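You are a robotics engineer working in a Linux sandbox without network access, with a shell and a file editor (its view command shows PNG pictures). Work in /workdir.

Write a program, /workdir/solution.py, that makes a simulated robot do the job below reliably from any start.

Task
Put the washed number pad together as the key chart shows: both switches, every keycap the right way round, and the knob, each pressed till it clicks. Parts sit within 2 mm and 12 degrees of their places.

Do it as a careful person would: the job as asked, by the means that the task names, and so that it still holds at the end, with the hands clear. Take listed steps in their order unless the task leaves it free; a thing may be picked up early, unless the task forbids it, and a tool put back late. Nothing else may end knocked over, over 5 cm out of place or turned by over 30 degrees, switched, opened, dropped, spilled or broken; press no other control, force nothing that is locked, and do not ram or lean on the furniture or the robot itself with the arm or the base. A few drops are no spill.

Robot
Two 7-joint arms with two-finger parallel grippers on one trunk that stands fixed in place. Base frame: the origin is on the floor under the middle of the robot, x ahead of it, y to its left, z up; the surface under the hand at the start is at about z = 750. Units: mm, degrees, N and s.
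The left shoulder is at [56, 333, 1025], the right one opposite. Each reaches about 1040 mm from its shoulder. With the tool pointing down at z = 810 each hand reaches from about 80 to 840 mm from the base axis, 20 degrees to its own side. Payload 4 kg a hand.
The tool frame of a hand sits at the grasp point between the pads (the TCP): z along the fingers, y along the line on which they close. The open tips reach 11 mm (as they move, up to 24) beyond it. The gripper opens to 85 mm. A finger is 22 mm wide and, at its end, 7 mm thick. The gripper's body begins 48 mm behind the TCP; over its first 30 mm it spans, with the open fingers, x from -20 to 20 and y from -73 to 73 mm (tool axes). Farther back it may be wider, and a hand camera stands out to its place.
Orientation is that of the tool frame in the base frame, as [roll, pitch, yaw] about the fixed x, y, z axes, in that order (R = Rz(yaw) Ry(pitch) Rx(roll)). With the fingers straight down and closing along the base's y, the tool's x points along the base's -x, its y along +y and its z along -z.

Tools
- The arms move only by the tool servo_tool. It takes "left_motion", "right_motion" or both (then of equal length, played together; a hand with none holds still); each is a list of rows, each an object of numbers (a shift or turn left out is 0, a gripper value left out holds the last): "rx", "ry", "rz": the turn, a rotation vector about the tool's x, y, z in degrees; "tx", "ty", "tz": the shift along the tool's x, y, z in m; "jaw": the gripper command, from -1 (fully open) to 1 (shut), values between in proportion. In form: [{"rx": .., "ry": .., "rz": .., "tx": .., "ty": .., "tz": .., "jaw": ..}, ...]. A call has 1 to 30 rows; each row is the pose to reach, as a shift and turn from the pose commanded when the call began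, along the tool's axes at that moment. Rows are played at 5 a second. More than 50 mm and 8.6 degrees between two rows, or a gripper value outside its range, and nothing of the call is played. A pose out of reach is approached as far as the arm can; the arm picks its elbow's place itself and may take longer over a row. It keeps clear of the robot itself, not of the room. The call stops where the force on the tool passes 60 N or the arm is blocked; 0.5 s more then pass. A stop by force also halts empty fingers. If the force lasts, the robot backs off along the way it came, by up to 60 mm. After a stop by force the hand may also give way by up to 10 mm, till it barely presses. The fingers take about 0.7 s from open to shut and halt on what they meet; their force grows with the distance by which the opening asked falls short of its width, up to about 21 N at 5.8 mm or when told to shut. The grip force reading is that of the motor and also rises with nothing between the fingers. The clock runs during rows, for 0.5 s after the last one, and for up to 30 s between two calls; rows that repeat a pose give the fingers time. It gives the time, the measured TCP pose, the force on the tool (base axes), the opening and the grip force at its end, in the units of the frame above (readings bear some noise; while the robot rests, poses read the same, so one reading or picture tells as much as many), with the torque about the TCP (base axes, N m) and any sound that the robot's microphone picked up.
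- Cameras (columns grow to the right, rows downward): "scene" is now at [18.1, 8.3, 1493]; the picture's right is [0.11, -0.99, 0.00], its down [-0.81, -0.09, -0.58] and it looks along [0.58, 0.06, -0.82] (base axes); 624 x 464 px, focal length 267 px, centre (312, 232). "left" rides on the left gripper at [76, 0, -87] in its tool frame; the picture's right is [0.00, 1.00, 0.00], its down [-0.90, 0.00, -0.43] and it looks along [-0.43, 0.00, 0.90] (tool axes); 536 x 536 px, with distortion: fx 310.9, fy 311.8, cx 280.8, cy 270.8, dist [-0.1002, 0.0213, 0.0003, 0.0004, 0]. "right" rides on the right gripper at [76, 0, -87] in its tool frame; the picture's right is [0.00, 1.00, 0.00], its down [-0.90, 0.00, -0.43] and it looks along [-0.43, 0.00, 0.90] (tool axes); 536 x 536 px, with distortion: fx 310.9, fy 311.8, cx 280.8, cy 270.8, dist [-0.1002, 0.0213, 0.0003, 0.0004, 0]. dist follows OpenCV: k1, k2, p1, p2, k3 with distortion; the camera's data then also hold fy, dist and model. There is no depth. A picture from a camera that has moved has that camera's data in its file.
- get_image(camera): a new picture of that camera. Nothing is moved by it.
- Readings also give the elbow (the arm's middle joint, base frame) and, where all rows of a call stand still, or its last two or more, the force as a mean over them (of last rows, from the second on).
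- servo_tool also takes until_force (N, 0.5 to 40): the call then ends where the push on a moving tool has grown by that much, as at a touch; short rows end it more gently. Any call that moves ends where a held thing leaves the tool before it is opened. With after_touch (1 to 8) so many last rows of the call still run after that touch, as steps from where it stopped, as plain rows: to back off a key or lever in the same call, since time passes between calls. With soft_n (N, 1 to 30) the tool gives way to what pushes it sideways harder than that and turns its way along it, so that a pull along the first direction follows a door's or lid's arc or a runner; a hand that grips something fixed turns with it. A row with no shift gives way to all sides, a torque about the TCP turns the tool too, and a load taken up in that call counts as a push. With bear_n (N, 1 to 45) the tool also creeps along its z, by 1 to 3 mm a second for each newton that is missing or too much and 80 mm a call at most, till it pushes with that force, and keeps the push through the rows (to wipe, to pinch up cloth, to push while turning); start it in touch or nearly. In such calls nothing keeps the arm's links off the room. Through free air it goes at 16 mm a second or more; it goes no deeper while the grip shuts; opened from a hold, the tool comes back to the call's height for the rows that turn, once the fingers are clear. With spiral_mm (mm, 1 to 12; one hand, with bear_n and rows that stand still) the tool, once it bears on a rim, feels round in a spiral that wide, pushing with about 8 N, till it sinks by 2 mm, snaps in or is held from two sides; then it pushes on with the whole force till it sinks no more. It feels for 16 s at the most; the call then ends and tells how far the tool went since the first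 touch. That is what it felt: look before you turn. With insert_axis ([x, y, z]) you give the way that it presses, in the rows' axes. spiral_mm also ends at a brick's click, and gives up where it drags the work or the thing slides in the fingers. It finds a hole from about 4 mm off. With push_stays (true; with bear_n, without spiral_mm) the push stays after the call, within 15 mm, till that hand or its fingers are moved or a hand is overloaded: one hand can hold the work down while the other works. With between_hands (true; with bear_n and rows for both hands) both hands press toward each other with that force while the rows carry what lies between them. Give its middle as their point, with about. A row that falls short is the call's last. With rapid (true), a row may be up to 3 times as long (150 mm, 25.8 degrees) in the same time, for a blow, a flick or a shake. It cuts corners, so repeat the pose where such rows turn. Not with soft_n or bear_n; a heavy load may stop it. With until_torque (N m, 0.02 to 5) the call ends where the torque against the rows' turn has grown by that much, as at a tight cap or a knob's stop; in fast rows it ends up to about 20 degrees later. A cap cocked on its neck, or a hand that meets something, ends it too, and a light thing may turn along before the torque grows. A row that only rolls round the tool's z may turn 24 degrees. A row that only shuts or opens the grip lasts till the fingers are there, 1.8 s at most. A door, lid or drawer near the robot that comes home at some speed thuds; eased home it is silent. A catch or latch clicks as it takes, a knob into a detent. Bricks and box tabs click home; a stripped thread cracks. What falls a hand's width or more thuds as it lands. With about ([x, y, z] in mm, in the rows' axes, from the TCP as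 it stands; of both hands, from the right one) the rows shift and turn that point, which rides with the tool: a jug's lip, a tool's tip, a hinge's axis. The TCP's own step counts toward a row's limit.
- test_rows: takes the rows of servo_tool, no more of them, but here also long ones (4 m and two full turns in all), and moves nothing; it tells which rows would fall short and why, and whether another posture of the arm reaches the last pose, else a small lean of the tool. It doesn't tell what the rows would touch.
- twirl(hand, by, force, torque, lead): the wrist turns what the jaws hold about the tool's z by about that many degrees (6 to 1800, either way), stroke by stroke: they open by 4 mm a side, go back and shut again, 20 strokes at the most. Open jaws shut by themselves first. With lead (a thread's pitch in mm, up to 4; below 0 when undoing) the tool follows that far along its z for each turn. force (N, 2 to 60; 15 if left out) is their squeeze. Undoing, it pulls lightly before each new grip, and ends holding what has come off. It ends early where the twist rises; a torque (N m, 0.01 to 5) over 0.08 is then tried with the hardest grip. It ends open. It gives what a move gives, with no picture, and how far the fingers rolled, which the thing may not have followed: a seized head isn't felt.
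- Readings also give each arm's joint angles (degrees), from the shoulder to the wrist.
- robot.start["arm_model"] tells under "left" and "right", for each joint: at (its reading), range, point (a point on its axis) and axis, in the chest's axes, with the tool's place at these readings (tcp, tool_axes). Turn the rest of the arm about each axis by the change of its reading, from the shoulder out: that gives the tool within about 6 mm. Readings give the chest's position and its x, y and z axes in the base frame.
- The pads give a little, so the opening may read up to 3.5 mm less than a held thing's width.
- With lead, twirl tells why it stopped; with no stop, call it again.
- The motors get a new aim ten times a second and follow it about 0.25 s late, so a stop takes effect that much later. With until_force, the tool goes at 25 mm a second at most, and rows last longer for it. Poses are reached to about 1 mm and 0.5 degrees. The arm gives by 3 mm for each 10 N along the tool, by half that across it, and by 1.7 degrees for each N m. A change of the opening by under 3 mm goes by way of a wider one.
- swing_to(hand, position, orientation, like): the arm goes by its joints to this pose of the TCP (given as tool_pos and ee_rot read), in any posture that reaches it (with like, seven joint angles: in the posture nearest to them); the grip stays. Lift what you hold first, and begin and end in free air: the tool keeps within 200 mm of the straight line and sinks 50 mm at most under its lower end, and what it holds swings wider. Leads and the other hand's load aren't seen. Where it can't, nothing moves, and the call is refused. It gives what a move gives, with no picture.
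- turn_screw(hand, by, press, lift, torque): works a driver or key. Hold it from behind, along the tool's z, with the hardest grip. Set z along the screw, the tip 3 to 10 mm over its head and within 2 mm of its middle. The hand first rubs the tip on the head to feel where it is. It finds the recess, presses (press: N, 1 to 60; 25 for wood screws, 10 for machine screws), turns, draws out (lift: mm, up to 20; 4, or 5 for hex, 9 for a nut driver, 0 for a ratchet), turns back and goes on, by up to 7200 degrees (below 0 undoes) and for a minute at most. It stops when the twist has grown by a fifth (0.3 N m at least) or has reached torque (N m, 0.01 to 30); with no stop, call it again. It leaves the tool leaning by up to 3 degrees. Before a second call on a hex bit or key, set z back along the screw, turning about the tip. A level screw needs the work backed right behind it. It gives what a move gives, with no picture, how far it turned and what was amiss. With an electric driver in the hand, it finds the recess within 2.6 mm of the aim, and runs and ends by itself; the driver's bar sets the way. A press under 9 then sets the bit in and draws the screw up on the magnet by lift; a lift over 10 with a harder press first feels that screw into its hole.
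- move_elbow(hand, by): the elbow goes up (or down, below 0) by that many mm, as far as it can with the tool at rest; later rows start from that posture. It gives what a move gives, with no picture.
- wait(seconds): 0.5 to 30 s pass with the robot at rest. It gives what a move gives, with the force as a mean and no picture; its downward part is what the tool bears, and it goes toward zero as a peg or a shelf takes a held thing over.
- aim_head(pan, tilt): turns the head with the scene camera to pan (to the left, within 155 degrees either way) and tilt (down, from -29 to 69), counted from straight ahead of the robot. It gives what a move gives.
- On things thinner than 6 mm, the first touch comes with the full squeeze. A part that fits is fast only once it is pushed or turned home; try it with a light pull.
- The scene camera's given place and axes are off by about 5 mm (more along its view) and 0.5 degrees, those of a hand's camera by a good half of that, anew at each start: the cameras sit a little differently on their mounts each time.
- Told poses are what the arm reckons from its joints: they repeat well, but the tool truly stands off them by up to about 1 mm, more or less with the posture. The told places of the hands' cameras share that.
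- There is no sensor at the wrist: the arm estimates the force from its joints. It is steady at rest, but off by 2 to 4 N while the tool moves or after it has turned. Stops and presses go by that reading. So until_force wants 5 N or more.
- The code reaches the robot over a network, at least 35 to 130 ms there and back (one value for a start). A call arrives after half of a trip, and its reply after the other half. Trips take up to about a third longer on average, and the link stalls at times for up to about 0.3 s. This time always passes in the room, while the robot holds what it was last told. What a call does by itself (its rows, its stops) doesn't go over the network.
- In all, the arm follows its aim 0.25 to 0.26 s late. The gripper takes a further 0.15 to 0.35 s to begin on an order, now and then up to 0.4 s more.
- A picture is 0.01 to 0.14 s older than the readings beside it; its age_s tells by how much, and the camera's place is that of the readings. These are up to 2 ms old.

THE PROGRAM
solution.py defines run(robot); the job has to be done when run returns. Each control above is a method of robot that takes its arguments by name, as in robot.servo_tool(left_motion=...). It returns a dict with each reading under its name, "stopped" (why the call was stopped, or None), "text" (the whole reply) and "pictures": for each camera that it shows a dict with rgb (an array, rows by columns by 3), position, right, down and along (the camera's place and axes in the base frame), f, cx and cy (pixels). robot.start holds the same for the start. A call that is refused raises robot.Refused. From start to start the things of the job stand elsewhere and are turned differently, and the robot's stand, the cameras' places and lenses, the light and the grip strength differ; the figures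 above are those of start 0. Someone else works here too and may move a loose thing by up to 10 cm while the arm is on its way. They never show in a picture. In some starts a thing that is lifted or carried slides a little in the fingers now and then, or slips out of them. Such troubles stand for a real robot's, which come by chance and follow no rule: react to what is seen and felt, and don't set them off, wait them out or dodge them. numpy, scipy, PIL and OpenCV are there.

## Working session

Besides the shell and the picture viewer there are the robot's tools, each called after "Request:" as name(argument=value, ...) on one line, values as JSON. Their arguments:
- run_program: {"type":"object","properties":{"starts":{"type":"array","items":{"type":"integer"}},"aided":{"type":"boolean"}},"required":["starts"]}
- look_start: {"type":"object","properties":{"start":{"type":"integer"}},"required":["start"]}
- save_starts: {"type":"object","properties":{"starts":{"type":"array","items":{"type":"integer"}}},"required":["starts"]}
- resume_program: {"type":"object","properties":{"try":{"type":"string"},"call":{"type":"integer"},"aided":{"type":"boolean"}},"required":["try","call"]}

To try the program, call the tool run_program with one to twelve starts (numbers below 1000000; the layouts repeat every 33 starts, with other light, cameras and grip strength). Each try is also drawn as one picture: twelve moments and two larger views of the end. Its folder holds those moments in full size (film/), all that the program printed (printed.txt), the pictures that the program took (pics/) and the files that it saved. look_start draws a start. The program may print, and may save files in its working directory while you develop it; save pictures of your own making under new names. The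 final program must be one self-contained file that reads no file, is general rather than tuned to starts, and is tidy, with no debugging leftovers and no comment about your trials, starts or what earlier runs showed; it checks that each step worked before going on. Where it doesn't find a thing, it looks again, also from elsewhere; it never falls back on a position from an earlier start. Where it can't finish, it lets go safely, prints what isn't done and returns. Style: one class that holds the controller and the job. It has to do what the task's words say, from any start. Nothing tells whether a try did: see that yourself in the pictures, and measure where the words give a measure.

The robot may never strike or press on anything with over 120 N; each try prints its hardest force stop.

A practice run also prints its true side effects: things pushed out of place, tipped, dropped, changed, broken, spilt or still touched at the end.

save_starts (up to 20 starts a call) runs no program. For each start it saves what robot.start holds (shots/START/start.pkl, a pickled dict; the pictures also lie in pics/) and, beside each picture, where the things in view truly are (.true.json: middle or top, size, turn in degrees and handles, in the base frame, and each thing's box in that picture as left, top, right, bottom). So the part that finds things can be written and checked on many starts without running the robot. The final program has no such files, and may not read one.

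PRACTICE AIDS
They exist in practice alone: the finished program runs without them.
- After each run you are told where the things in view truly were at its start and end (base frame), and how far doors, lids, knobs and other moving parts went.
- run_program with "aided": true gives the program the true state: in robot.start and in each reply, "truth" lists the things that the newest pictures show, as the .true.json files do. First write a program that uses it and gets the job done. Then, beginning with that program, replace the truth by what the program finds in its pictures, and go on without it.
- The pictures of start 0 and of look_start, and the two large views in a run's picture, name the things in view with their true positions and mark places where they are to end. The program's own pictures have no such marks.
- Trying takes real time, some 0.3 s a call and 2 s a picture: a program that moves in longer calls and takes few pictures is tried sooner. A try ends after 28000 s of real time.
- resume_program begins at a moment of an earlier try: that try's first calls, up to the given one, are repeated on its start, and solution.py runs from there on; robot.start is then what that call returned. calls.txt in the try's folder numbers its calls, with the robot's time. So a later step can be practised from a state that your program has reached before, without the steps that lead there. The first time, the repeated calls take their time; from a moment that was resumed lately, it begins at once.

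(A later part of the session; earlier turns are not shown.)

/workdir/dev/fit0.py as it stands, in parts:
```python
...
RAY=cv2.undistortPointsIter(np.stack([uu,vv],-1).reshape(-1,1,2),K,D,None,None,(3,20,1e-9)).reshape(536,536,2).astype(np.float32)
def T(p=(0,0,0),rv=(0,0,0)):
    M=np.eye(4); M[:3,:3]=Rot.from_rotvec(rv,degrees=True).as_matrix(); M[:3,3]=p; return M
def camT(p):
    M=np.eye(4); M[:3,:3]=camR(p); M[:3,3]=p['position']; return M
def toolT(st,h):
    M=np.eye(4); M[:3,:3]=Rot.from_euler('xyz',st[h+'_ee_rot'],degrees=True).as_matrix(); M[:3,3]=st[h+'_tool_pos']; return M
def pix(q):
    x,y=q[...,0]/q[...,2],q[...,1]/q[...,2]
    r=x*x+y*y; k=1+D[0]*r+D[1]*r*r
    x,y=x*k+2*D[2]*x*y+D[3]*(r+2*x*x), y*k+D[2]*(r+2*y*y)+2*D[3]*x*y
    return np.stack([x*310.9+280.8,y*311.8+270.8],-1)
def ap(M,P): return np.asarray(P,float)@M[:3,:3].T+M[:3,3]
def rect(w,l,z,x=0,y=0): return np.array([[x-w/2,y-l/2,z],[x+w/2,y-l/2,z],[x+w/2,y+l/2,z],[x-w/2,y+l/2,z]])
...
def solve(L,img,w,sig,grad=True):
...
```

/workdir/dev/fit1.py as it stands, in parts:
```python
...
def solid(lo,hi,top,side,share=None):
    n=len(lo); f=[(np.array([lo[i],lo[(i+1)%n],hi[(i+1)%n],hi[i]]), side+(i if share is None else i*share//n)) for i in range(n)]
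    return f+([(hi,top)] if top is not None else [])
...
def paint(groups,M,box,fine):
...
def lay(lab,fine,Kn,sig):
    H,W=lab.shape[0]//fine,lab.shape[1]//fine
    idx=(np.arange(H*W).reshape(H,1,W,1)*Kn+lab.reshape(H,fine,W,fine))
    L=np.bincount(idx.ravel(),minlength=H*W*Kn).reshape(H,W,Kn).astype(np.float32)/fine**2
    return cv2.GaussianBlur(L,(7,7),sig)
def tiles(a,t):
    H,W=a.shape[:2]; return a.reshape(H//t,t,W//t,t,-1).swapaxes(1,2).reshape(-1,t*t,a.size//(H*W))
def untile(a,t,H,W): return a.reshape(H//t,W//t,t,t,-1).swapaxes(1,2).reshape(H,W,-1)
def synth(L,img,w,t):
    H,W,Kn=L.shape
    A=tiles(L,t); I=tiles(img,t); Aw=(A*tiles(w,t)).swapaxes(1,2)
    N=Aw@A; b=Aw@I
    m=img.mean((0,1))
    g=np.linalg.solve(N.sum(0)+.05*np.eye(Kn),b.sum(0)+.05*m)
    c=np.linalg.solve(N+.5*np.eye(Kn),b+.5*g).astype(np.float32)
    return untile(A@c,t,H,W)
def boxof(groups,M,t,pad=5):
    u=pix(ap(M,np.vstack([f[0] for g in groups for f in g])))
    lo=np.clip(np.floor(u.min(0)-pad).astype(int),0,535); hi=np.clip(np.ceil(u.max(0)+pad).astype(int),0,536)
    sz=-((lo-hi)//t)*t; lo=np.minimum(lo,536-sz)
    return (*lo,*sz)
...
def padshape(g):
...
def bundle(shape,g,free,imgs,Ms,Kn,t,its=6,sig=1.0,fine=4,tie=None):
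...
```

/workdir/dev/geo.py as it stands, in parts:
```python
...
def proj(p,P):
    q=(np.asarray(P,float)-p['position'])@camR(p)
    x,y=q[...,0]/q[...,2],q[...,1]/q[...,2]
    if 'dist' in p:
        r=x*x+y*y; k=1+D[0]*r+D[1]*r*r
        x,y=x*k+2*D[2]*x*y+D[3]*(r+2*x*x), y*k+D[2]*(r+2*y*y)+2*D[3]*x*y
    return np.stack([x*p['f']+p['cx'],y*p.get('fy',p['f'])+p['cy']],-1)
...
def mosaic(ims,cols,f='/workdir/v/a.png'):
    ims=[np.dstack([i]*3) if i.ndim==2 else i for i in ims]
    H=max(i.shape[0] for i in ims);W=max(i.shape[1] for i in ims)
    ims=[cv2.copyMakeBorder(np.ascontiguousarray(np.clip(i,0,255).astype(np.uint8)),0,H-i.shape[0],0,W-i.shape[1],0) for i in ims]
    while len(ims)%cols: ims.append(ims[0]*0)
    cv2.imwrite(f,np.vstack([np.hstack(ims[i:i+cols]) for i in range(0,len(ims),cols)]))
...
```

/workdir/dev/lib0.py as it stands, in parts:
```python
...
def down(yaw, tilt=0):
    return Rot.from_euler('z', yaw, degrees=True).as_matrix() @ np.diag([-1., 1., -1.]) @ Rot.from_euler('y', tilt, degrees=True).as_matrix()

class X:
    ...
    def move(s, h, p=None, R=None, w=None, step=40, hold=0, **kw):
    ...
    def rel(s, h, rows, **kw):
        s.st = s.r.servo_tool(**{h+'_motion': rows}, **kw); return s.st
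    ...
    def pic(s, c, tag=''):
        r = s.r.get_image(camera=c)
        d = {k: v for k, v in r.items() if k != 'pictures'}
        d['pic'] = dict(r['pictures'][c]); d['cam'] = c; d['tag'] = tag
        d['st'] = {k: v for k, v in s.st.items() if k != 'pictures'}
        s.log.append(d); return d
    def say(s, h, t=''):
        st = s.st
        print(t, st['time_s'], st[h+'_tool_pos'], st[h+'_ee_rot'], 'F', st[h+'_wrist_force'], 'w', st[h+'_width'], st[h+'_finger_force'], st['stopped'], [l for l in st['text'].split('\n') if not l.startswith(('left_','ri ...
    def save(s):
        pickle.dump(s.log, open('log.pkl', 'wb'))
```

View /workdir/v/a.png

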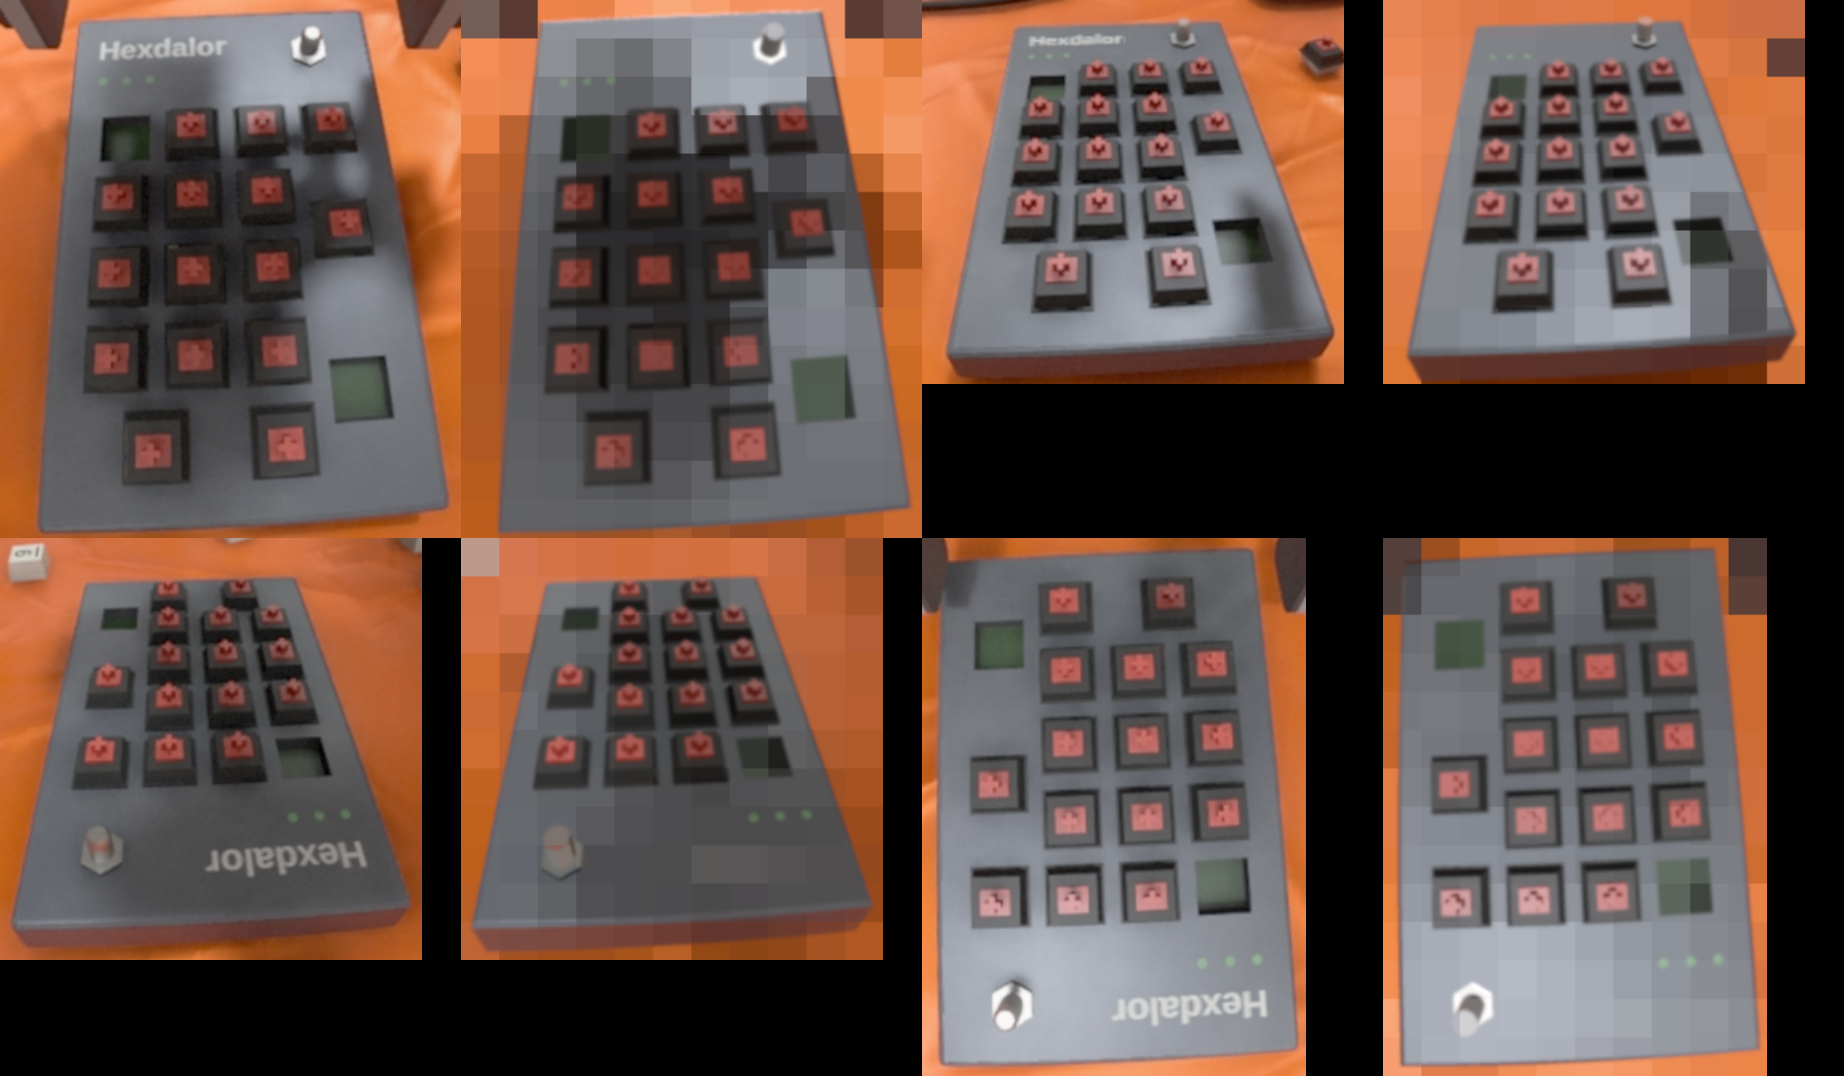

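```bash
cd /workdir/dev; cat > t4.py <<'E'
from fit1 import *
np.set_printoptions(suppress=True,linewidth=200)
L=pickle.load(open('../runs/004_start0/log.pkl','rb'))
L2=pickle.load(open('../runs/005_start0/log.pkl','rb'))
V=[L[i] for i in [4,5,8,9,10,11]]+L2[:9]
g,Ms=pickle.load(open('pad0.pkl','rb'))
a=np.radians(25.5)
NOM=np.eye(4); NOM[:3,:3]=np.array([[0,1,0],[-np.cos(a),0,-np.sin(a)],[-np.sin(a),0,np.cos(a)]]).T; NOM[:3,3]=[76.5,0,-87]
for name in ['tool','cam']:
    C=[toolT(l['st'],'left')@NOM if name=='tool' else camT(l['pic']) for l in V]
    def res(x,raw=False):
        r=[]
        for c,M in zip(C,Ms):
            M=M.copy(); M[:3,3]*=x[12]
            P=c@T(x[:3],x[3:6])@M; Q=T(x[6:9],[x[9],x[10],0])@T(rv=[0,0,x[11]])
            r.append(np.r_[P[:3,3]-Q[:3,3],Rot.from_matrix(P[:3,:3]@Q[:3,:3].T).as_rotvec(degrees=True)])
        return np.array(r) if raw else np.ravel(r)
    x=least_squares(res,[0,0,0,0,0,0,585,46,766,0,0,-87,1]).x
    print(name,x.round(3)); print(np.c_[res(x,1),[c[:3,3] for c in C]].round(2))
    if name=='tool': np.save('he1.npy',NOM@T(x[:3],x[3:6]))
E
python3 t4.py
```

```text
tool [  0.534   0.172  -2.965  -0.317   0.158   0.092 585.713  45.494 766.487   0.046  -0.127 -87.276   0.989]
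[[  0.32   0.18  -0.12   0.03   0.03   0.05 508.5   45.95 967.33]
 [  0.08  -0.06  -0.1    0.1   -0.2    0.06 507.4   45.55 915.93]
 [ -0.06   0.13  -0.01   0.2   -0.11  -0.03 531.72  -8.68 937.37]
 [ -0.07   0.05  -0.13   0.09   0.04   0.13 585.42 -29.79 937.37]
 [  0.37   0.03   0.34  -0.2   -0.15   0.06 639.31  -7.88 936.2 ]
 [  0.26   0.08  -0.02  -0.28  -0.    -0.04 660.85  45.7  937.17]
 [ -0.14   0.16  -0.01   0.09   0.25  -0.   554.4   44.9  891.07]
 [ -0.08  -0.54   0.09  -0.07  -0.04  -0.09 471.11  46.84 884.89]
 [  0.38  -0.11   0.35  -0.22  -0.12  -0.11 585.   -68.68 883.81]
 [ -0.09  -0.04  -0.06  -0.09   0.06  -0.07 584.5   15.1  891.23]
 [ -0.03  -0.07   0.38  -0.06  -0.06  -0.   616.05  47.03 891.76]
 [ -0.16   0.24  -0.31   0.09  -0.06   0.03 693.35  45.23 884.18]
 [ -0.24  -0.38   0.39   0.08   0.26   0.01 582.46  46.42 896.15]
 [ -0.33   0.26  -0.64   0.11   0.1    0.02 585.94  48.25 894.24]
 [ -0.21   0.08  -0.15   0.1    0.02  -0.02 588.31  45.46 895.02]]
cam [  0.342   0.207  -3.717  -0.355   0.234  -0.034 585.349  45.837 767.179   0.1    -0.236 -87.152   0.992]
[[ -0.35   0.2   -0.29   0.04   0.07   0.05 507.3   46.1  967.6 ]
 [  0.3    0.16  -0.2    0.1   -0.19   0.06 507.1   46.   916.1 ]
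 [  0.32   0.22  -0.03   0.2   -0.15  -0.05 531.3   -8.3  937.6 ]
 [  0.09   0.16  -0.08   0.09   0.09   0.04 584.9  -29.4  937.8 ]
 [  0.03   0.03   0.62  -0.2   -0.17   0.   638.1   -7.7  937.  ]
 [  0.36   0.46  -0.06  -0.27   0.01  -0.04 660.2   46.2  937.7 ]
 [ -0.14   0.02  -0.14   0.08   0.24   0.05 554.    45.1  891.2 ]
 [  0.03  -0.71   0.4   -0.13  -0.1   -0.06 470.8   46.9  885.4 ]
 [  0.03  -0.33   0.44  -0.2   -0.19  -0.09 584.   -68.4  884.3 ]
 [ -0.06  -0.19  -0.4   -0.1    0.08  -0.01 583.9   15.4  891.2 ]
 [  0.06   0.01   0.24  -0.07  -0.03  -0.05 615.4   47.2  892.  ]
 [ -0.22   0.02  -0.41   0.14  -0.07   0.03 692.4   45.2  884.8 ]
 [ -0.09  -0.4    0.16   0.01   0.31  -0.05 582.    46.6  896.2 ]
 [ -0.41   0.3   -0.48   0.21   0.15   0.04 585.3   48.5  894.7 ]
 [  0.06   0.07   0.23   0.09  -0.06   0.08 587.9   45.9  895.7 ]]
```

```bash
cd /workdir/dev; cat > t5.py <<'E'
from fit1 import *
import json,sys
def rough(s):
    d=pickle.load(open(f'../shots/{s}/start.pkl','rb'))
    tr=json.load(open(f'../shots/{s}/pics/000_scene.true.json'))['things']
    c=np.array(tr[0]['centre']); P0=np.array([t['centre'][:2] for t in tr])
    for cam in ['left','right']:
        p=d['pictures'][cam]
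        u,v=np.meshgrid(np.arange(850),np.arange(400))
        P=np.stack([c[0]+190-v,c[1]+420-u,u*0+758],-1)
        m=proj(p,P).astype(np.float32)
        i=cv2.remap(p['rgb'],m[...,0],m[...,1],cv2.INTER_CUBIC).astype(float)
        k=((i[...,0]-i[...,2])/(i[...,0]+10)<.35).astype(np.uint8)
        n,lab,st,cc=cv2.connectedComponentsWithStats(k)
        for a,b in zip(st,cc):
            q=np.array([c[0]+190-b[1],c[1]+420-b[0]])
            if 100<a[4]<1200 and np.linalg.norm(P0-q,axis=1).min()>15: print(cam,q.round(),a[4],i[int(b[1]),int(b[0])])
rough(int(sys.argv[1]))
E
python3 t5.py 0; python3 - <<'E'
import pickle,cv2,numpy as np
for s in range(33):
    d=pickle.load(open(f'/workdir/shots/{s}/start.pkl','rb'))
    o=[]
    for c in ['left','right']:
        g=d['pictures'][c]['rgb'][...,0].astype(np.float32)
        a=np.hypot(*np.gradient(g)); b=np.hypot(*np.gradient(cv2.GaussianBlur(g,(0,0),2)))
        o+=[round(float(np.percentile(a,99.7)/np.percentile(b,99.7)),2),round(float(np.median(abs(g-cv2.GaussianBlur(g,(0,0),1.5)))),2),np.median(d['pictures'][c]['rgb'][200:300],axis=(0,1)).astype(int).tolist()]
    print(s,o,end='; ')
E
```

```text
left [565. 254.] 260 [161. 153. 141.]
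left [520. 342.] 273 [255. 255. 254.]
left [462. 332.] 248 [156. 151. 136.]
left [438.  66.] 707 [142. 137. 124.]
right [ 762. -255.] 209 [60. 52. 51.]
right [569. 252.] 293 [152. 145. 129.]
right [524. 348.] 234 [159. 150. 142.]
right [ 472. -255.] 748 [133. 150. 187.]
right [465. 331.] 332 [209. 201. 181.]
right [440.  61.] 571 [160. 153. 139.]
0 [1.97, 0.96, [229, 83, 30], 1.85, 0.9, [218, 79, 27]]; 1 [1.85, 0.64, [255, 132, 80], 2.08, 1.59, [244, 125, 75]]; 2 [2.06, 0.76, [238, 95, 40], 1.73, 1.27, [227, 88, 33]]; 3 [1.99, 1.01, [228, 82, 24], 1.94, 1.54, [247, 93, 30]]; 4 [1.94, 0.81, [219, 82, 37], 1.96, 1.07, [243, 102, 53]]; 5 [1.72, 0.85, [247, 99, 44], 2.14, 1.49, [244, 97, 40]]; 6 [1.93, 1.41, [224, 80, 26], 1.87, 1.36, [153, 65, 11]]; 7 [2.13, 1.06, [247, 96, 44], 2.21, 1.03, [148, 93, 78]]; 8 [2.08, 1.11, [225, 89, 41], 2.09, 1.77, [198, 94, 55]]; 9 [2.21, 1.29, [217, 80, 29], 2.12, 1.05, [224, 82, 29]]; 10 [2.49, 1.31, [224, 95, 45], 2.19, 1.43, [234, 93, 43]]; 11 [2.23, 1.25, [212, 81, 34], 2.39, 1.89, [237, 95, 44]]; 12 [2.46, 1.66, [238, 100, 47], 1.89, 0.81, [222, 98, 56]]; 13 [2.22, 1.57, [253, 93, 33], 2.02, 1.56, [252, 97, 40]]; 14 [2.02, 1.19, [236, 88, 34], 2.28, 0.97, [218, 95, 26]]; 15 [2.11, 0.87, [219, 84, 37], 2.28, 1.18, [161, 96, 68]]; 16 [2.15, 1.51, [234, 87, 35], 2.14, 1.58, [206, 81, 44]]; 17 [1.73, 1.14, [227, 83, 28], 1.74, 0.91, [218, 82, 32]]; 18 [1.85, 1.34, [246, 94, 39], 2.12, 0.96, [231, 96, 44]]; 19 [2.29, 1.05, [227, 92, 38], 2.09, 1.27, [218, 94, 43]]; 20 [2.47, 1.22, [246, 101, 49], 1.89, 1.8, [236, 102, 59]]; 21 [2.45, 1.41, [240, 93, 35], 2.07, 1.42, [219, 87, 33]]; 22 [2.07, 0.71, [254, 113, 53], 2.22, 1.27, [152, 90, 57]]; 23 [2.01, 0.82, [249, 90, 31], 1.98, 0.96, [210, 83, 26]]; 24 [2.09, 0.88, [251, 109, 54], 2.25, 1.55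, [254, 122, 65]]; 25 [2.11, 1.05, [249, 96, 37], 2.13, 0.94, [216, 81, 28]]; 26 [2.4, 1.24, [122, 50, 7], 2.57, 0.9, [254, 101, 38]]; 27 [1.99, 0.7, [254, 98, 41], 2.54, 1.72, [212, 84, 41]]; 28 [2.29, 1.17, [236, 89, 33], 2.03, 1.03, [249, 93, 31]]; 29 [2.16, 1.04, [230, 87, 32], 2.43, 1.71, [219, 80, 23]]; 30 [2.44, 1.4, [233, 104, 61], 2.22, 1.2, [211, 116, 95]]; 31 [2.0, 0.88, [254, 104, 49], 2.16, 1.54, [175, 95, 67]]; 32 [2.05, 1.87, [234, 88, 33], 1.76, 0.73, [133, 76, 28]]; 
```

```bash
cd /workdir; sed -i "s/        print(t, st\['time_s'\]/        open('say.txt','a').write(' '.join(map(str,(t, st['time_s']/; s/'chest','head','time_s'))\])/'chest','head','time_s','left joints','right joints'))])))+'\\\\n')/" dev/lib0.py; grep -n "say.txt" dev/lib0.py; cat dev/lib0.py - > solution.py <<'E'
def run(robot):
    x = X(robot)
    P={t['name'].split()[0]:t['centre'][:2] for t in robot.start['truth'][2:]}
    P.update(three=[566,253],knob=[521,344],dot=[463,331],zero=[439,63],enter=[472,-255])
    x.move('left', [400,400,1000], down(0))
    h='right'
    x.move(h,[400,-50,900],down(0))
    def look(n,yaw,ahead,z=800,tilt=0):
        R=down(yaw,tilt); c=np.array(P[n]); d=np.array([np.cos(np.radians(yaw)),np.sin(np.radians(yaw))])
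        x.move(h,[*(c+d*ahead),z],R,hold=1); x.say(h,n); x.pic(h,n)
    for n in ['enter','plus']: look(n,0,-10)
    for n in ['one','times','nine']: look(n,0,0); look(n,0,70)
    x.move(h,[420,-100,820],down(90))
    for n in ['plus','one','times','nine']: look(n,90,20)
    x.move(h,[400,-100,820],down(170))
    for n in ['plus','enter']: look(n,180,76); look(n,140,70,790)
    x.move(h,[380,-250,900],down(90))
    x.move(h, [300,-450,1050], down(90))
    h='left'
    x.move(h,[500,300,850],down(0))
    for n in ['knob','dot','eight','three','lock','divide','minus','two','six','four','seven','zero']:
        look(n,0,0); look(n,0,76,790)
    for n in ['zero','seven','four','six','two','minus','divide','lock','three','eight','dot','knob']:
        look(n,120,30,800)
    look('knob',60,-10,815,-30);look('eight',20,-10,815,-30)
    x.move(h,[585,46,830],down(90))
    look('five',90,76,800); look('loose',90,76,800);look('loose',40,50,800);look('five',40,50,800)
    x.move(h,[585,46,830],down(0),w=20,hold=2); x.pic(h,'step')
    for d in [(.3,0,0),(.3,0,0),(.3,0,0),(-.3,0,0),(-.3,0,0),(0,.5,0),(0,.5,0),(0,-.5,0),(0,0,5),(0,0,5),(0,0,5),(0,0,0),(0,0,-10),(10,0,0),(-10,0,0),(0,0,0)]:
        x.rel(h,[dict(tx=d[0]/1000,ty=d[1]/1000,tz=d[2]/1000)]); x.say(h,d); x.pic(h,'step')
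    x.save()
E
```

```text
39:        open('say.txt','a').write(' '.join(map(str,(t, st['time_s'], st[h+'_tool_pos'], st[h+'_ee_rot'], 'F', st[h+'_wrist_force'], 'w', st[h+'_width'], st[h+'_finger_force'], st['stopped'], [l for l in st['text'].split('\n') if not l.startswith(('left_','right_','chest','head','time_s','left joints','right joints'))])))+'\n')
```

Request:
run_program(starts=[0], aided=true)

```text
start 0: the program ran to its end; ended at 118 s after 158 calls; force stops 0; side effects: none; picture: runs/006_start0/film.png
truly, at the start (base frame, mm): number pad middle [585.0, 46.0, 763.0], turned -87.0 degrees; loose key switch middle [642.0, -42.0, 758.0], turned -72.0 degrees; loose key switch middle [536.0, -85.0, 758.0], turned -88.0 degrees; lock keycap middle [629.0, 229.0, 755.0], turned 150.0 degrees; divide keycap middle [647.0, 169.0, 755.0], turned -57.0 degrees; times keycap middle [436.0, -23.0, 755.0], turned 116.0 degrees; minus keycap middle [596.0, 181.0, 755.0], turned -80.0 degrees; seven keycap middle [420.0, 134.0, 755.0], turned -76.0 degrees; eight keycap middle [496.0, 291.0, 755.0], turned 84.0 degrees; nine keycap middle [486.0, -40.0, 755.0], turned -171.0 degrees; plus keycap middle [430.0, -165.0, 755.0], turned 18.0 degrees; four keycap middle [420.0, 195.0, 755.0], turned -82.0 degrees; five keycap middle [587.0, -58.0, 755.0], turned -79.0 degrees; six keycap middle [458.0, 168.0, 755.0], turned -165.0 degrees; one keycap middle [425.0, -71.0, 755.0], turned 49.0 degrees; two keycap middle [498.0, 167.0, 755.0], turned 53.0 degrees
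truly, at the end (base frame, mm): number pad middle [585.0, 46.0, 763.0], turned -87.0 degrees; loose key switch middle [642.0, -42.0, 758.0], turned -72.0 degrees; loose key switch middle [536.0, -85.0, 758.0], turned -88.0 degrees; lock keycap middle [629.0, 229.0, 755.0], turned 150.0 degrees; divide keycap middle [647.0, 169.0, 755.0], turned -57.0 degrees; times keycap middle [436.0, -23.0, 755.0], turned 116.0 degrees; minus keycap middle [596.0, 181.0, 755.0], turned -80.0 degrees; seven keycap middle [420.0, 134.0, 755.0], turned -76.0 degrees; eight keycap middle [496.0, 291.0, 755.0], turned 84.0 degrees; nine keycap middle [486.0, -40.0, 755.0], turned -171.0 degrees; plus keycap middle [430.0, -165.0, 755.0], turned 18.0 degrees; four keycap middle [420.0, 195.0, 755.0], turned -82.0 degrees; five keycap middle [587.0, -58.0, 755.0], turned -79.0 degrees; six keycap middle [458.0, 168.0, 755.0], turned -165.0 degrees; one keycap middle [425.0, -71.0, 755.0], turned 49.0 degrees; two keycap middle [498.0, 167.0, 755.0], turned 53.0 degrees
```

```bash
cd /workdir/dev; cat >> fit1.py <<'E'
def fit(rgb,groups,M,Kn,t=24,its=8,prior=(5,5,5,3,3,5),sig=1.0,fine=4,zmid=0,ignore=None):
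    M0=M; acc=np.zeros(6)
    for it in range(its):
        b=boxof(groups,M,t); sl=np.s_[b[1]:b[1]+b[3],b[0]:b[0]+b[2]]
        I=rgb[sl].astype(np.float32); L=lay(paint(groups,M,b,fine),fine,Kn,sig)
        ex=[2.5,2,1.5,1][it] if it<4 else 0
        w=np.ones(I.shape[:2],np.float32) if ignore is None else 1-L[...,ignore]
        if ex: I=cv2.GaussianBlur(I,(0,0),ex); L=cv2.GaussianBlur(L,(0,0),ex)
        r=I-synth(L,I,w,t)
        w=w/(1+cv2.GaussianBlur((r**2).mean(2),(0,0),1.5)/15**2)
        H,W=w.shape
        A=tiles(L,t); Aw=(A*tiles(w,t)).swapaxes(1,2); N=Aw@A; bb=Aw@tiles(I,t)
        g=np.linalg.solve(N.sum(0)+.05*np.eye(Kn),bb.sum(0)+.05*I.mean((0,1)))
        c=np.linalg.solve(N+.5*np.eye(Kn),bb+.5*g).astype(np.float32)
        S=untile(A@c,t,H,W); r=I-S
        gx,gy=[untile(tiles(np.gradient(L,axis=a),t)@c,t,H,W) for a in (1,0)]
        ray=np.dstack([RAY[sl],np.ones((H,W))]); eye=-M[:3,:3].T@M[:3,3]; d=ray@M[:3,:3]; z=(zmid-eye[2])/d[...,2]
        P=eye+d*z[...,None]
        J=0
        for gg,a in((gx,0),(gy,1)):
            f=(M[a,:3]-ray[...,a:a+1]*M[2,:3])*311/z[...,None]
            J=J-gg[...,None]*np.concatenate([f,np.cross(P,f)*np.pi/180],-1)[:,:,None,:]
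        Jw=(J*w[...,None,None]).reshape(-1,6)/400; J=J.reshape(-1,6); pr=1/np.square(prior)
        dd=np.linalg.solve(Jw.T@J+np.diag(pr),Jw.T@r.ravel()-pr*acc); acc+=dd
        M=M@T(dd[:3],dd[3:])
    return M,I,S
def cap(g,ex=0,ey=0):
    R=lambda w,z: rect(w+ex,w+ey,z)
    return [solid(R(g['b'],0),R(g['t'],g['h']),1,2)+[(rect(11,12,g['h']),6)]]
E
cat > t6.py <<'E'
from fit1 import *
np.set_printoptions(suppress=True,linewidth=200)
L=pickle.load(open('../runs/006_start0/log.pkl','rb'))
g,_=pickle.load(open('pad0.pkl','rb')); X=np.load('he1.npy')
PAD=T([585.7,45.5,766.5],[0,0,-87.28]); sh=[[(P*.992,k) for P,k in gr] for gr in padshape(g)]
ref=None
for l in L:
    if l['tag']!='step': continue
    M,_,_=fit(l['pic']['rgb'],sh,np.linalg.inv(toolT(l['st'],'left')@X)@PAD,28,its=9)
    a=[PAD@np.linalg.inv(M)@np.linalg.inv(X),toolT(l['st'],'left'),camT(l['pic'])@np.linalg.inv(X)]
    if ref is None: ref=a
    o=[]
    for A,B in zip(a,ref):
        d=T([0,0,-24])@np.linalg.inv(B)@A@T([0,0,24]); o+=[d[:3,3].round(2),Rot.from_matrix(d[:3,:3]).as_rotvec(degrees=True).round(2)]
    print(*o)
E
time python3 t6.py
cat > t7.py <<'E'
from fit1 import *
L=pickle.load(open('../runs/006_start0/log.pkl','rb')); X=np.load('he1.npy')
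P={t['name'].split()[0]:[*t['centre'][:2],t['yaw']] for t in L[0]['truth'][3:]}
P.update(three=[566,253,-175],dot=[463,331,-70],zero=[439,63,28],enter=[472,-255,68])
g=dict(b=18,t=14,h=9.5); ims=[]; out=[]
for l in L:
    n=l['tag']
    if n not in P: continue
    C=toolT(l['st'],'left')@X if l['cam']=='left' else camT(l['pic'])
    M=np.linalg.inv(C)@T([*P[n][:2],750.5],[0,0,P[n][2]])
    e=(19.05*(n=='zero'),19.05*(n in('plus','enter')))
    for k in range(3): M,I,S=fit(l['pic']['rgb'],cap(g,*e),M,7,16,prior=(5,5,.01,.01,.01,20),zmid=7,ignore=6)
    u,v=np.meshgrid(np.arange(-10,10.01,.125),np.arange(10,-10.01,-.125))
    m=pix(ap(M,np.stack([u,v,u*0+g['h']],-1))).astype(np.float32)
    ims.append(cv2.remap(l['pic']['rgb'][...,::-1].copy(),m[...,0],m[...,1],cv2.INTER_CUBIC)); out.append((n,l['cam'],l['pic']['rgb'],M))
mosaic(ims,10); pickle.dump(out,open('caps0.pkl','wb'))
o=[a for a in out if a[1]=='left' and a[0]!='zero']
bundle(cap,g,list(g),[a[2] for a in o],[a[3] for a in o],7,16,4,1.0,6,[100,100,1e7,1e7,1e7,10]);print(g)
E
time python3 t7.py | tail -2
```

```text
[-0. -0. -0.] [ 0.  0. -0.] [ 0. -0. -0.] [ 0.  0. -0.] [-0.  0.  0.] [ 0. -0. -0.]
[ 0.04 -0.05  0.11] [-0.05 -0.06 -0.05] [-0.1   0.04  0.2 ] [-0.1 -0.  -0.1] [ 0.01 -0.04  0.11] [-0.01  0.01 -0.03]
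[ 0.94 -0.14  0.07] [-0.09 -0.01 -0.01] [0.9  0.24 0.5 ] [-0.1 -0.  -0.1] [ 1.23 -0.12  0.23] [-0.01  0.02 -0.05]
[ 1.01 -0.15  0.18] [-0.09 -0.03 -0.02] [0.8  0.24 0.5 ] [-0.1 -0.  -0.1] [ 1.25 -0.11  0.35] [-0.01  0.03 -0.05]
[ 0.99 -0.17  0.17] [-0.11 -0.02 -0.01] [0.9  0.24 0.5 ] [-0.1 -0.  -0.1] [ 1.25 -0.11  0.34] [-0.01  0.03 -0.05]
[ 1.05 -0.16  0.19] [-0.09 -0.13 -0.01] [0.8  0.24 0.5 ] [-0.1 -0.  -0.1] [ 1.24 -0.11  0.34] [-0.01  0.02 -0.05]
[1.22 0.88 0.15] [-0.18 -0.14 -0.07] [1.1  1.24 0.4 ] [-0.1 -0.  -0.1] [1.16 1.01 0.44] [-0.02  0.03 -0.05]
[1.1  0.8  0.07] [-0.17  0.02 -0.06] [1.1  1.14 0.3 ] [-0.1 -0.  -0.1] [1.16 1.01 0.44] [-0.02  0.03 -0.05]
[1.21 0.82 0.11] [-0.15 -0.12 -0.07] [1.1  1.14 0.3 ] [-0.1 -0.  -0.1] [1.17 1.02 0.45] [-0.02  0.04 -0.05]
[0.94 0.77 4.48] [ 0.02 -0.   -0.04] [0.98 0.66 4.3 ] [-0.1 -0.  -0.1] [1.1  0.78 4.73] [ 0.    0.02 -0.04]
[0.72 0.52 9.86] [ 0.    0.18 -0.01] [ 0.66  0.45 10.  ] [ 0.  -0.  -0.1] [0.8  0.54 9.75] [-0.01  0.03 -0.03]
[ 0.61  0.64 15.2 ] [-0.16  0.02 -0.04] [ 0.65  0.72 15.3 ] [-0.1 -0.  -0.1] [ 0.87  0.58 14.95] [-0.02  0.03 -0.03]
[ 0.49  0.54 14.55] [-0.24 -0.05 -0.03] [ 0.75  0.88 14.8 ] [ 0.  -0.  -0.1] [ 0.81  0.54 14.61] [ 0.    0.   -0.03]
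[0.61 0.7  5.01] [-0.04 -0.1  -0.03] [0.68 0.87 5.2 ] [-0.1 -0.  -0.1] [0.78 0.6  5.11] [-0.02  0.01 -0.02]
[10.6   0.97  4.24] [-0.09 -0.03 -0.02] [10.64  1.16  4.33] [-0.1 -0.1 -0.1] [10.76  0.89  4.39] [-0.   -0.05 -0.03]
[1.14 1.36 4.95] [ 0.07  0.08 -0.02] [1.18 1.43 5.  ] [ 0.  -0.  -0.1] [1.32 1.36 4.91] [ 0.    0.08 -0.02]
[1.15 1.42 4.89] [ 0.03 -0.   -0.05] [1.18 1.47 5.  ] [-0.1 -0.  -0.1] [1.32 1.37 4.73] [-0.    0.03 -0.02]
real	0m8.000s
user	0m13.847s
sys	0m0.640s
Traceback (most recent call last):
  File "/workdir/dev/t7.py", line 12, in <module>
    for k in range(3): M,I,S=fit(l['pic']['rgb'],cap(g,*e),M,7,16,prior=(5,5,.01,.01,.01,20),zmid=7,ignore=6)
                             ~~~^^^^^^^^^^^^^^^^^^^^^^^^^^^^^^^^^^^^^^^^^^^^^^^^^^^^^^^^^^^^^^^^^^^^^^^^^^^^^
  File "/workdir/dev/fit1.py", line 96, in fit
    I=rgb[sl].astype(np.float32); L=lay(paint(groups,M,b,fine),fine,Kn,sig)
                                        ~~~~~^^^^^^^^^^^^^^^^^
  File "/workdir/dev/fit1.py", line 21, in paint
    if cv2.contourArea(q,True)<0: cv2.fillPoly(lab,[q],int(k),8,4)
                                  ~~~~~~~~~~~~^^^^^^^^^^^^^^^^^^^^
cv2.error: OpenCV(4.12.0) :-1: error: (-5:Bad argument) in function 'fillPoly'
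> Overload resolution failed:
>  - Layout of the output array img is incompatible with cv::Mat
>  - Expected Ptr<cv::UMat> for argument 'img'


real	0m1.701s
user	0m1.758s
sys	0m0.072s
```

View /workdir/v/a.png

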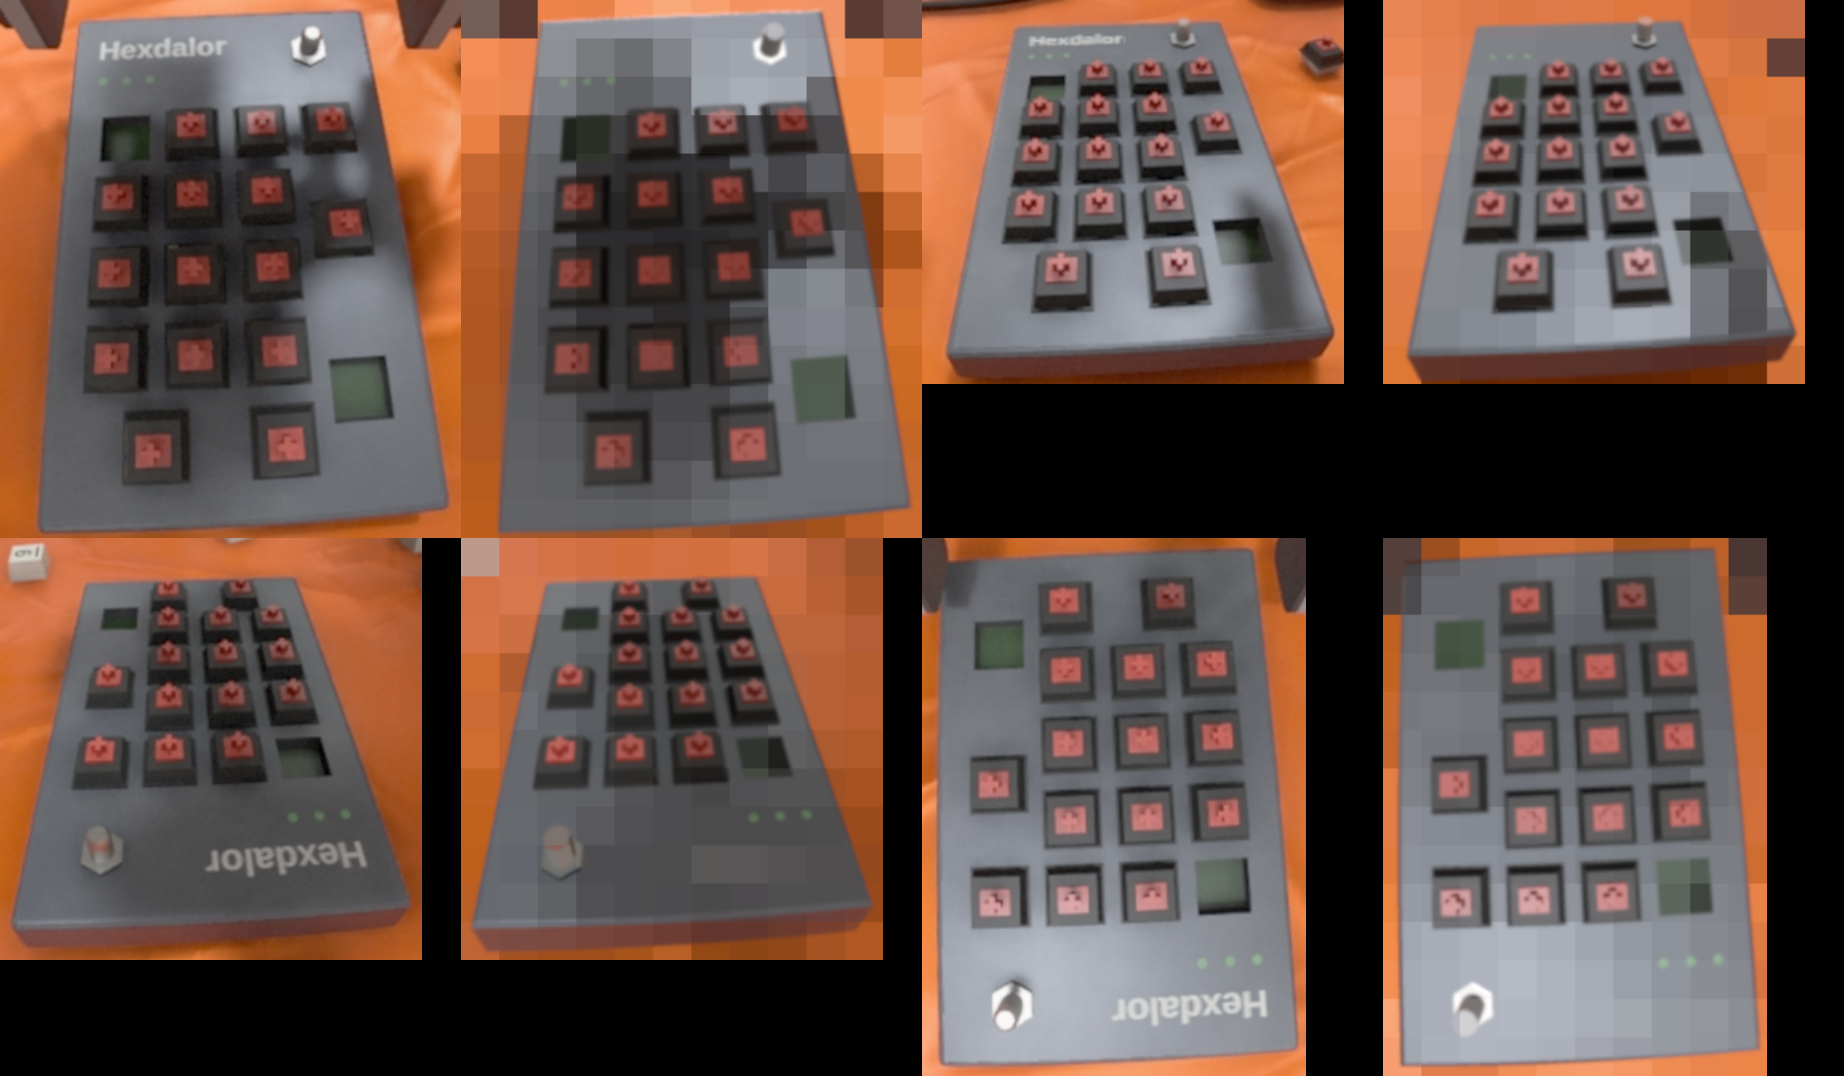

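```bash
cd /workdir/dev; grep -v "\[\]$" ../runs/006_start0/say.txt | cut -c1-330; sed -i 's/^    e=(19.05/    if abs(pix(M[:3,3])-268).max()>230: print("skip",n); continue\n    e=(19.05/' t7.py; time python3 t7.py | tail -5 | cut -c1-200
```

```text
nine 23.2 [456.1, -10.9, 800.4] [-179.9, 0.3, -89.9] F [2.2, 0.7, 1.4] w 85.1 0.0 None ['right hand out of reach, approached as far as the arm can: row 1 (row 1: joint 7 at its end (1 is at the shoulder); short by 6.0 mm and 0.0 degrees)']
plus 25.0 [455.8, -10.7, 800.3] [-179.9, 0.3, -89.9] F [1.6, 1.6, 1.8] w 85.1 0.0 None ['right hand out of reach, approached as far as the arm can: row 1 (row 1: joint 7 at its end (1 is at the shoulder); short by 15.0 mm and 7.0 degrees)']
plus 25.9 [455.8, -10.7, 800.2] [-179.9, 0.3, -89.9] F [1.2, 2.3, 1.9] w 85.1 0.0 None ['right hand out of reach, approached as far as the arm can: row 1 (row 1: joint 7 at its end (1 is at the shoulder); short by 19.0 mm and 7.0 degrees)']
enter 26.8 [455.8, -10.7, 800.2] [-179.9, 0.3, -89.9] F [1.0, 1.8, 1.8] w 85.1 0.1 None ['right hand out of reach, approached as far as the arm can: row 1 (row 1: joint 7 at its end (1 is at the shoulder); short by 21.0 mm and 7.0 degrees)']
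enter 27.8 [455.8, -12.5, 799.0] [-179.9, 0.3, -89.9] F [2.1, 2.1, 1.0] w 85.1 0.1 None ['right hand out of reach, approached as far as the arm can: row 1 (row 1: joint 7 at its end (1 is at the shoulder); short by 27.0 mm and 7.0 degrees)']
  7.77  6.58  7.97  9.12  8.5   6.5   8.56 12.24 11.43] 0.98
3 [ 8.87  7.52  8.96 10.23  8.75  9.74  9.02  8.67  7.81  7.3   6.82  8.36
 10.83  8.79  9.62  8.46 10.21  9.58 10.6   6.72  9.14 10.05 10.43  8.27
  7.37  6.42  7.76  9.45  8.23  6.31  8.42 11.78 10.83] 0.36
{'b': 18.231, 't': 15.295, 'h': 10.289}
real	0m7.281s
user	0m7.165s
sys	0m0.152s
```

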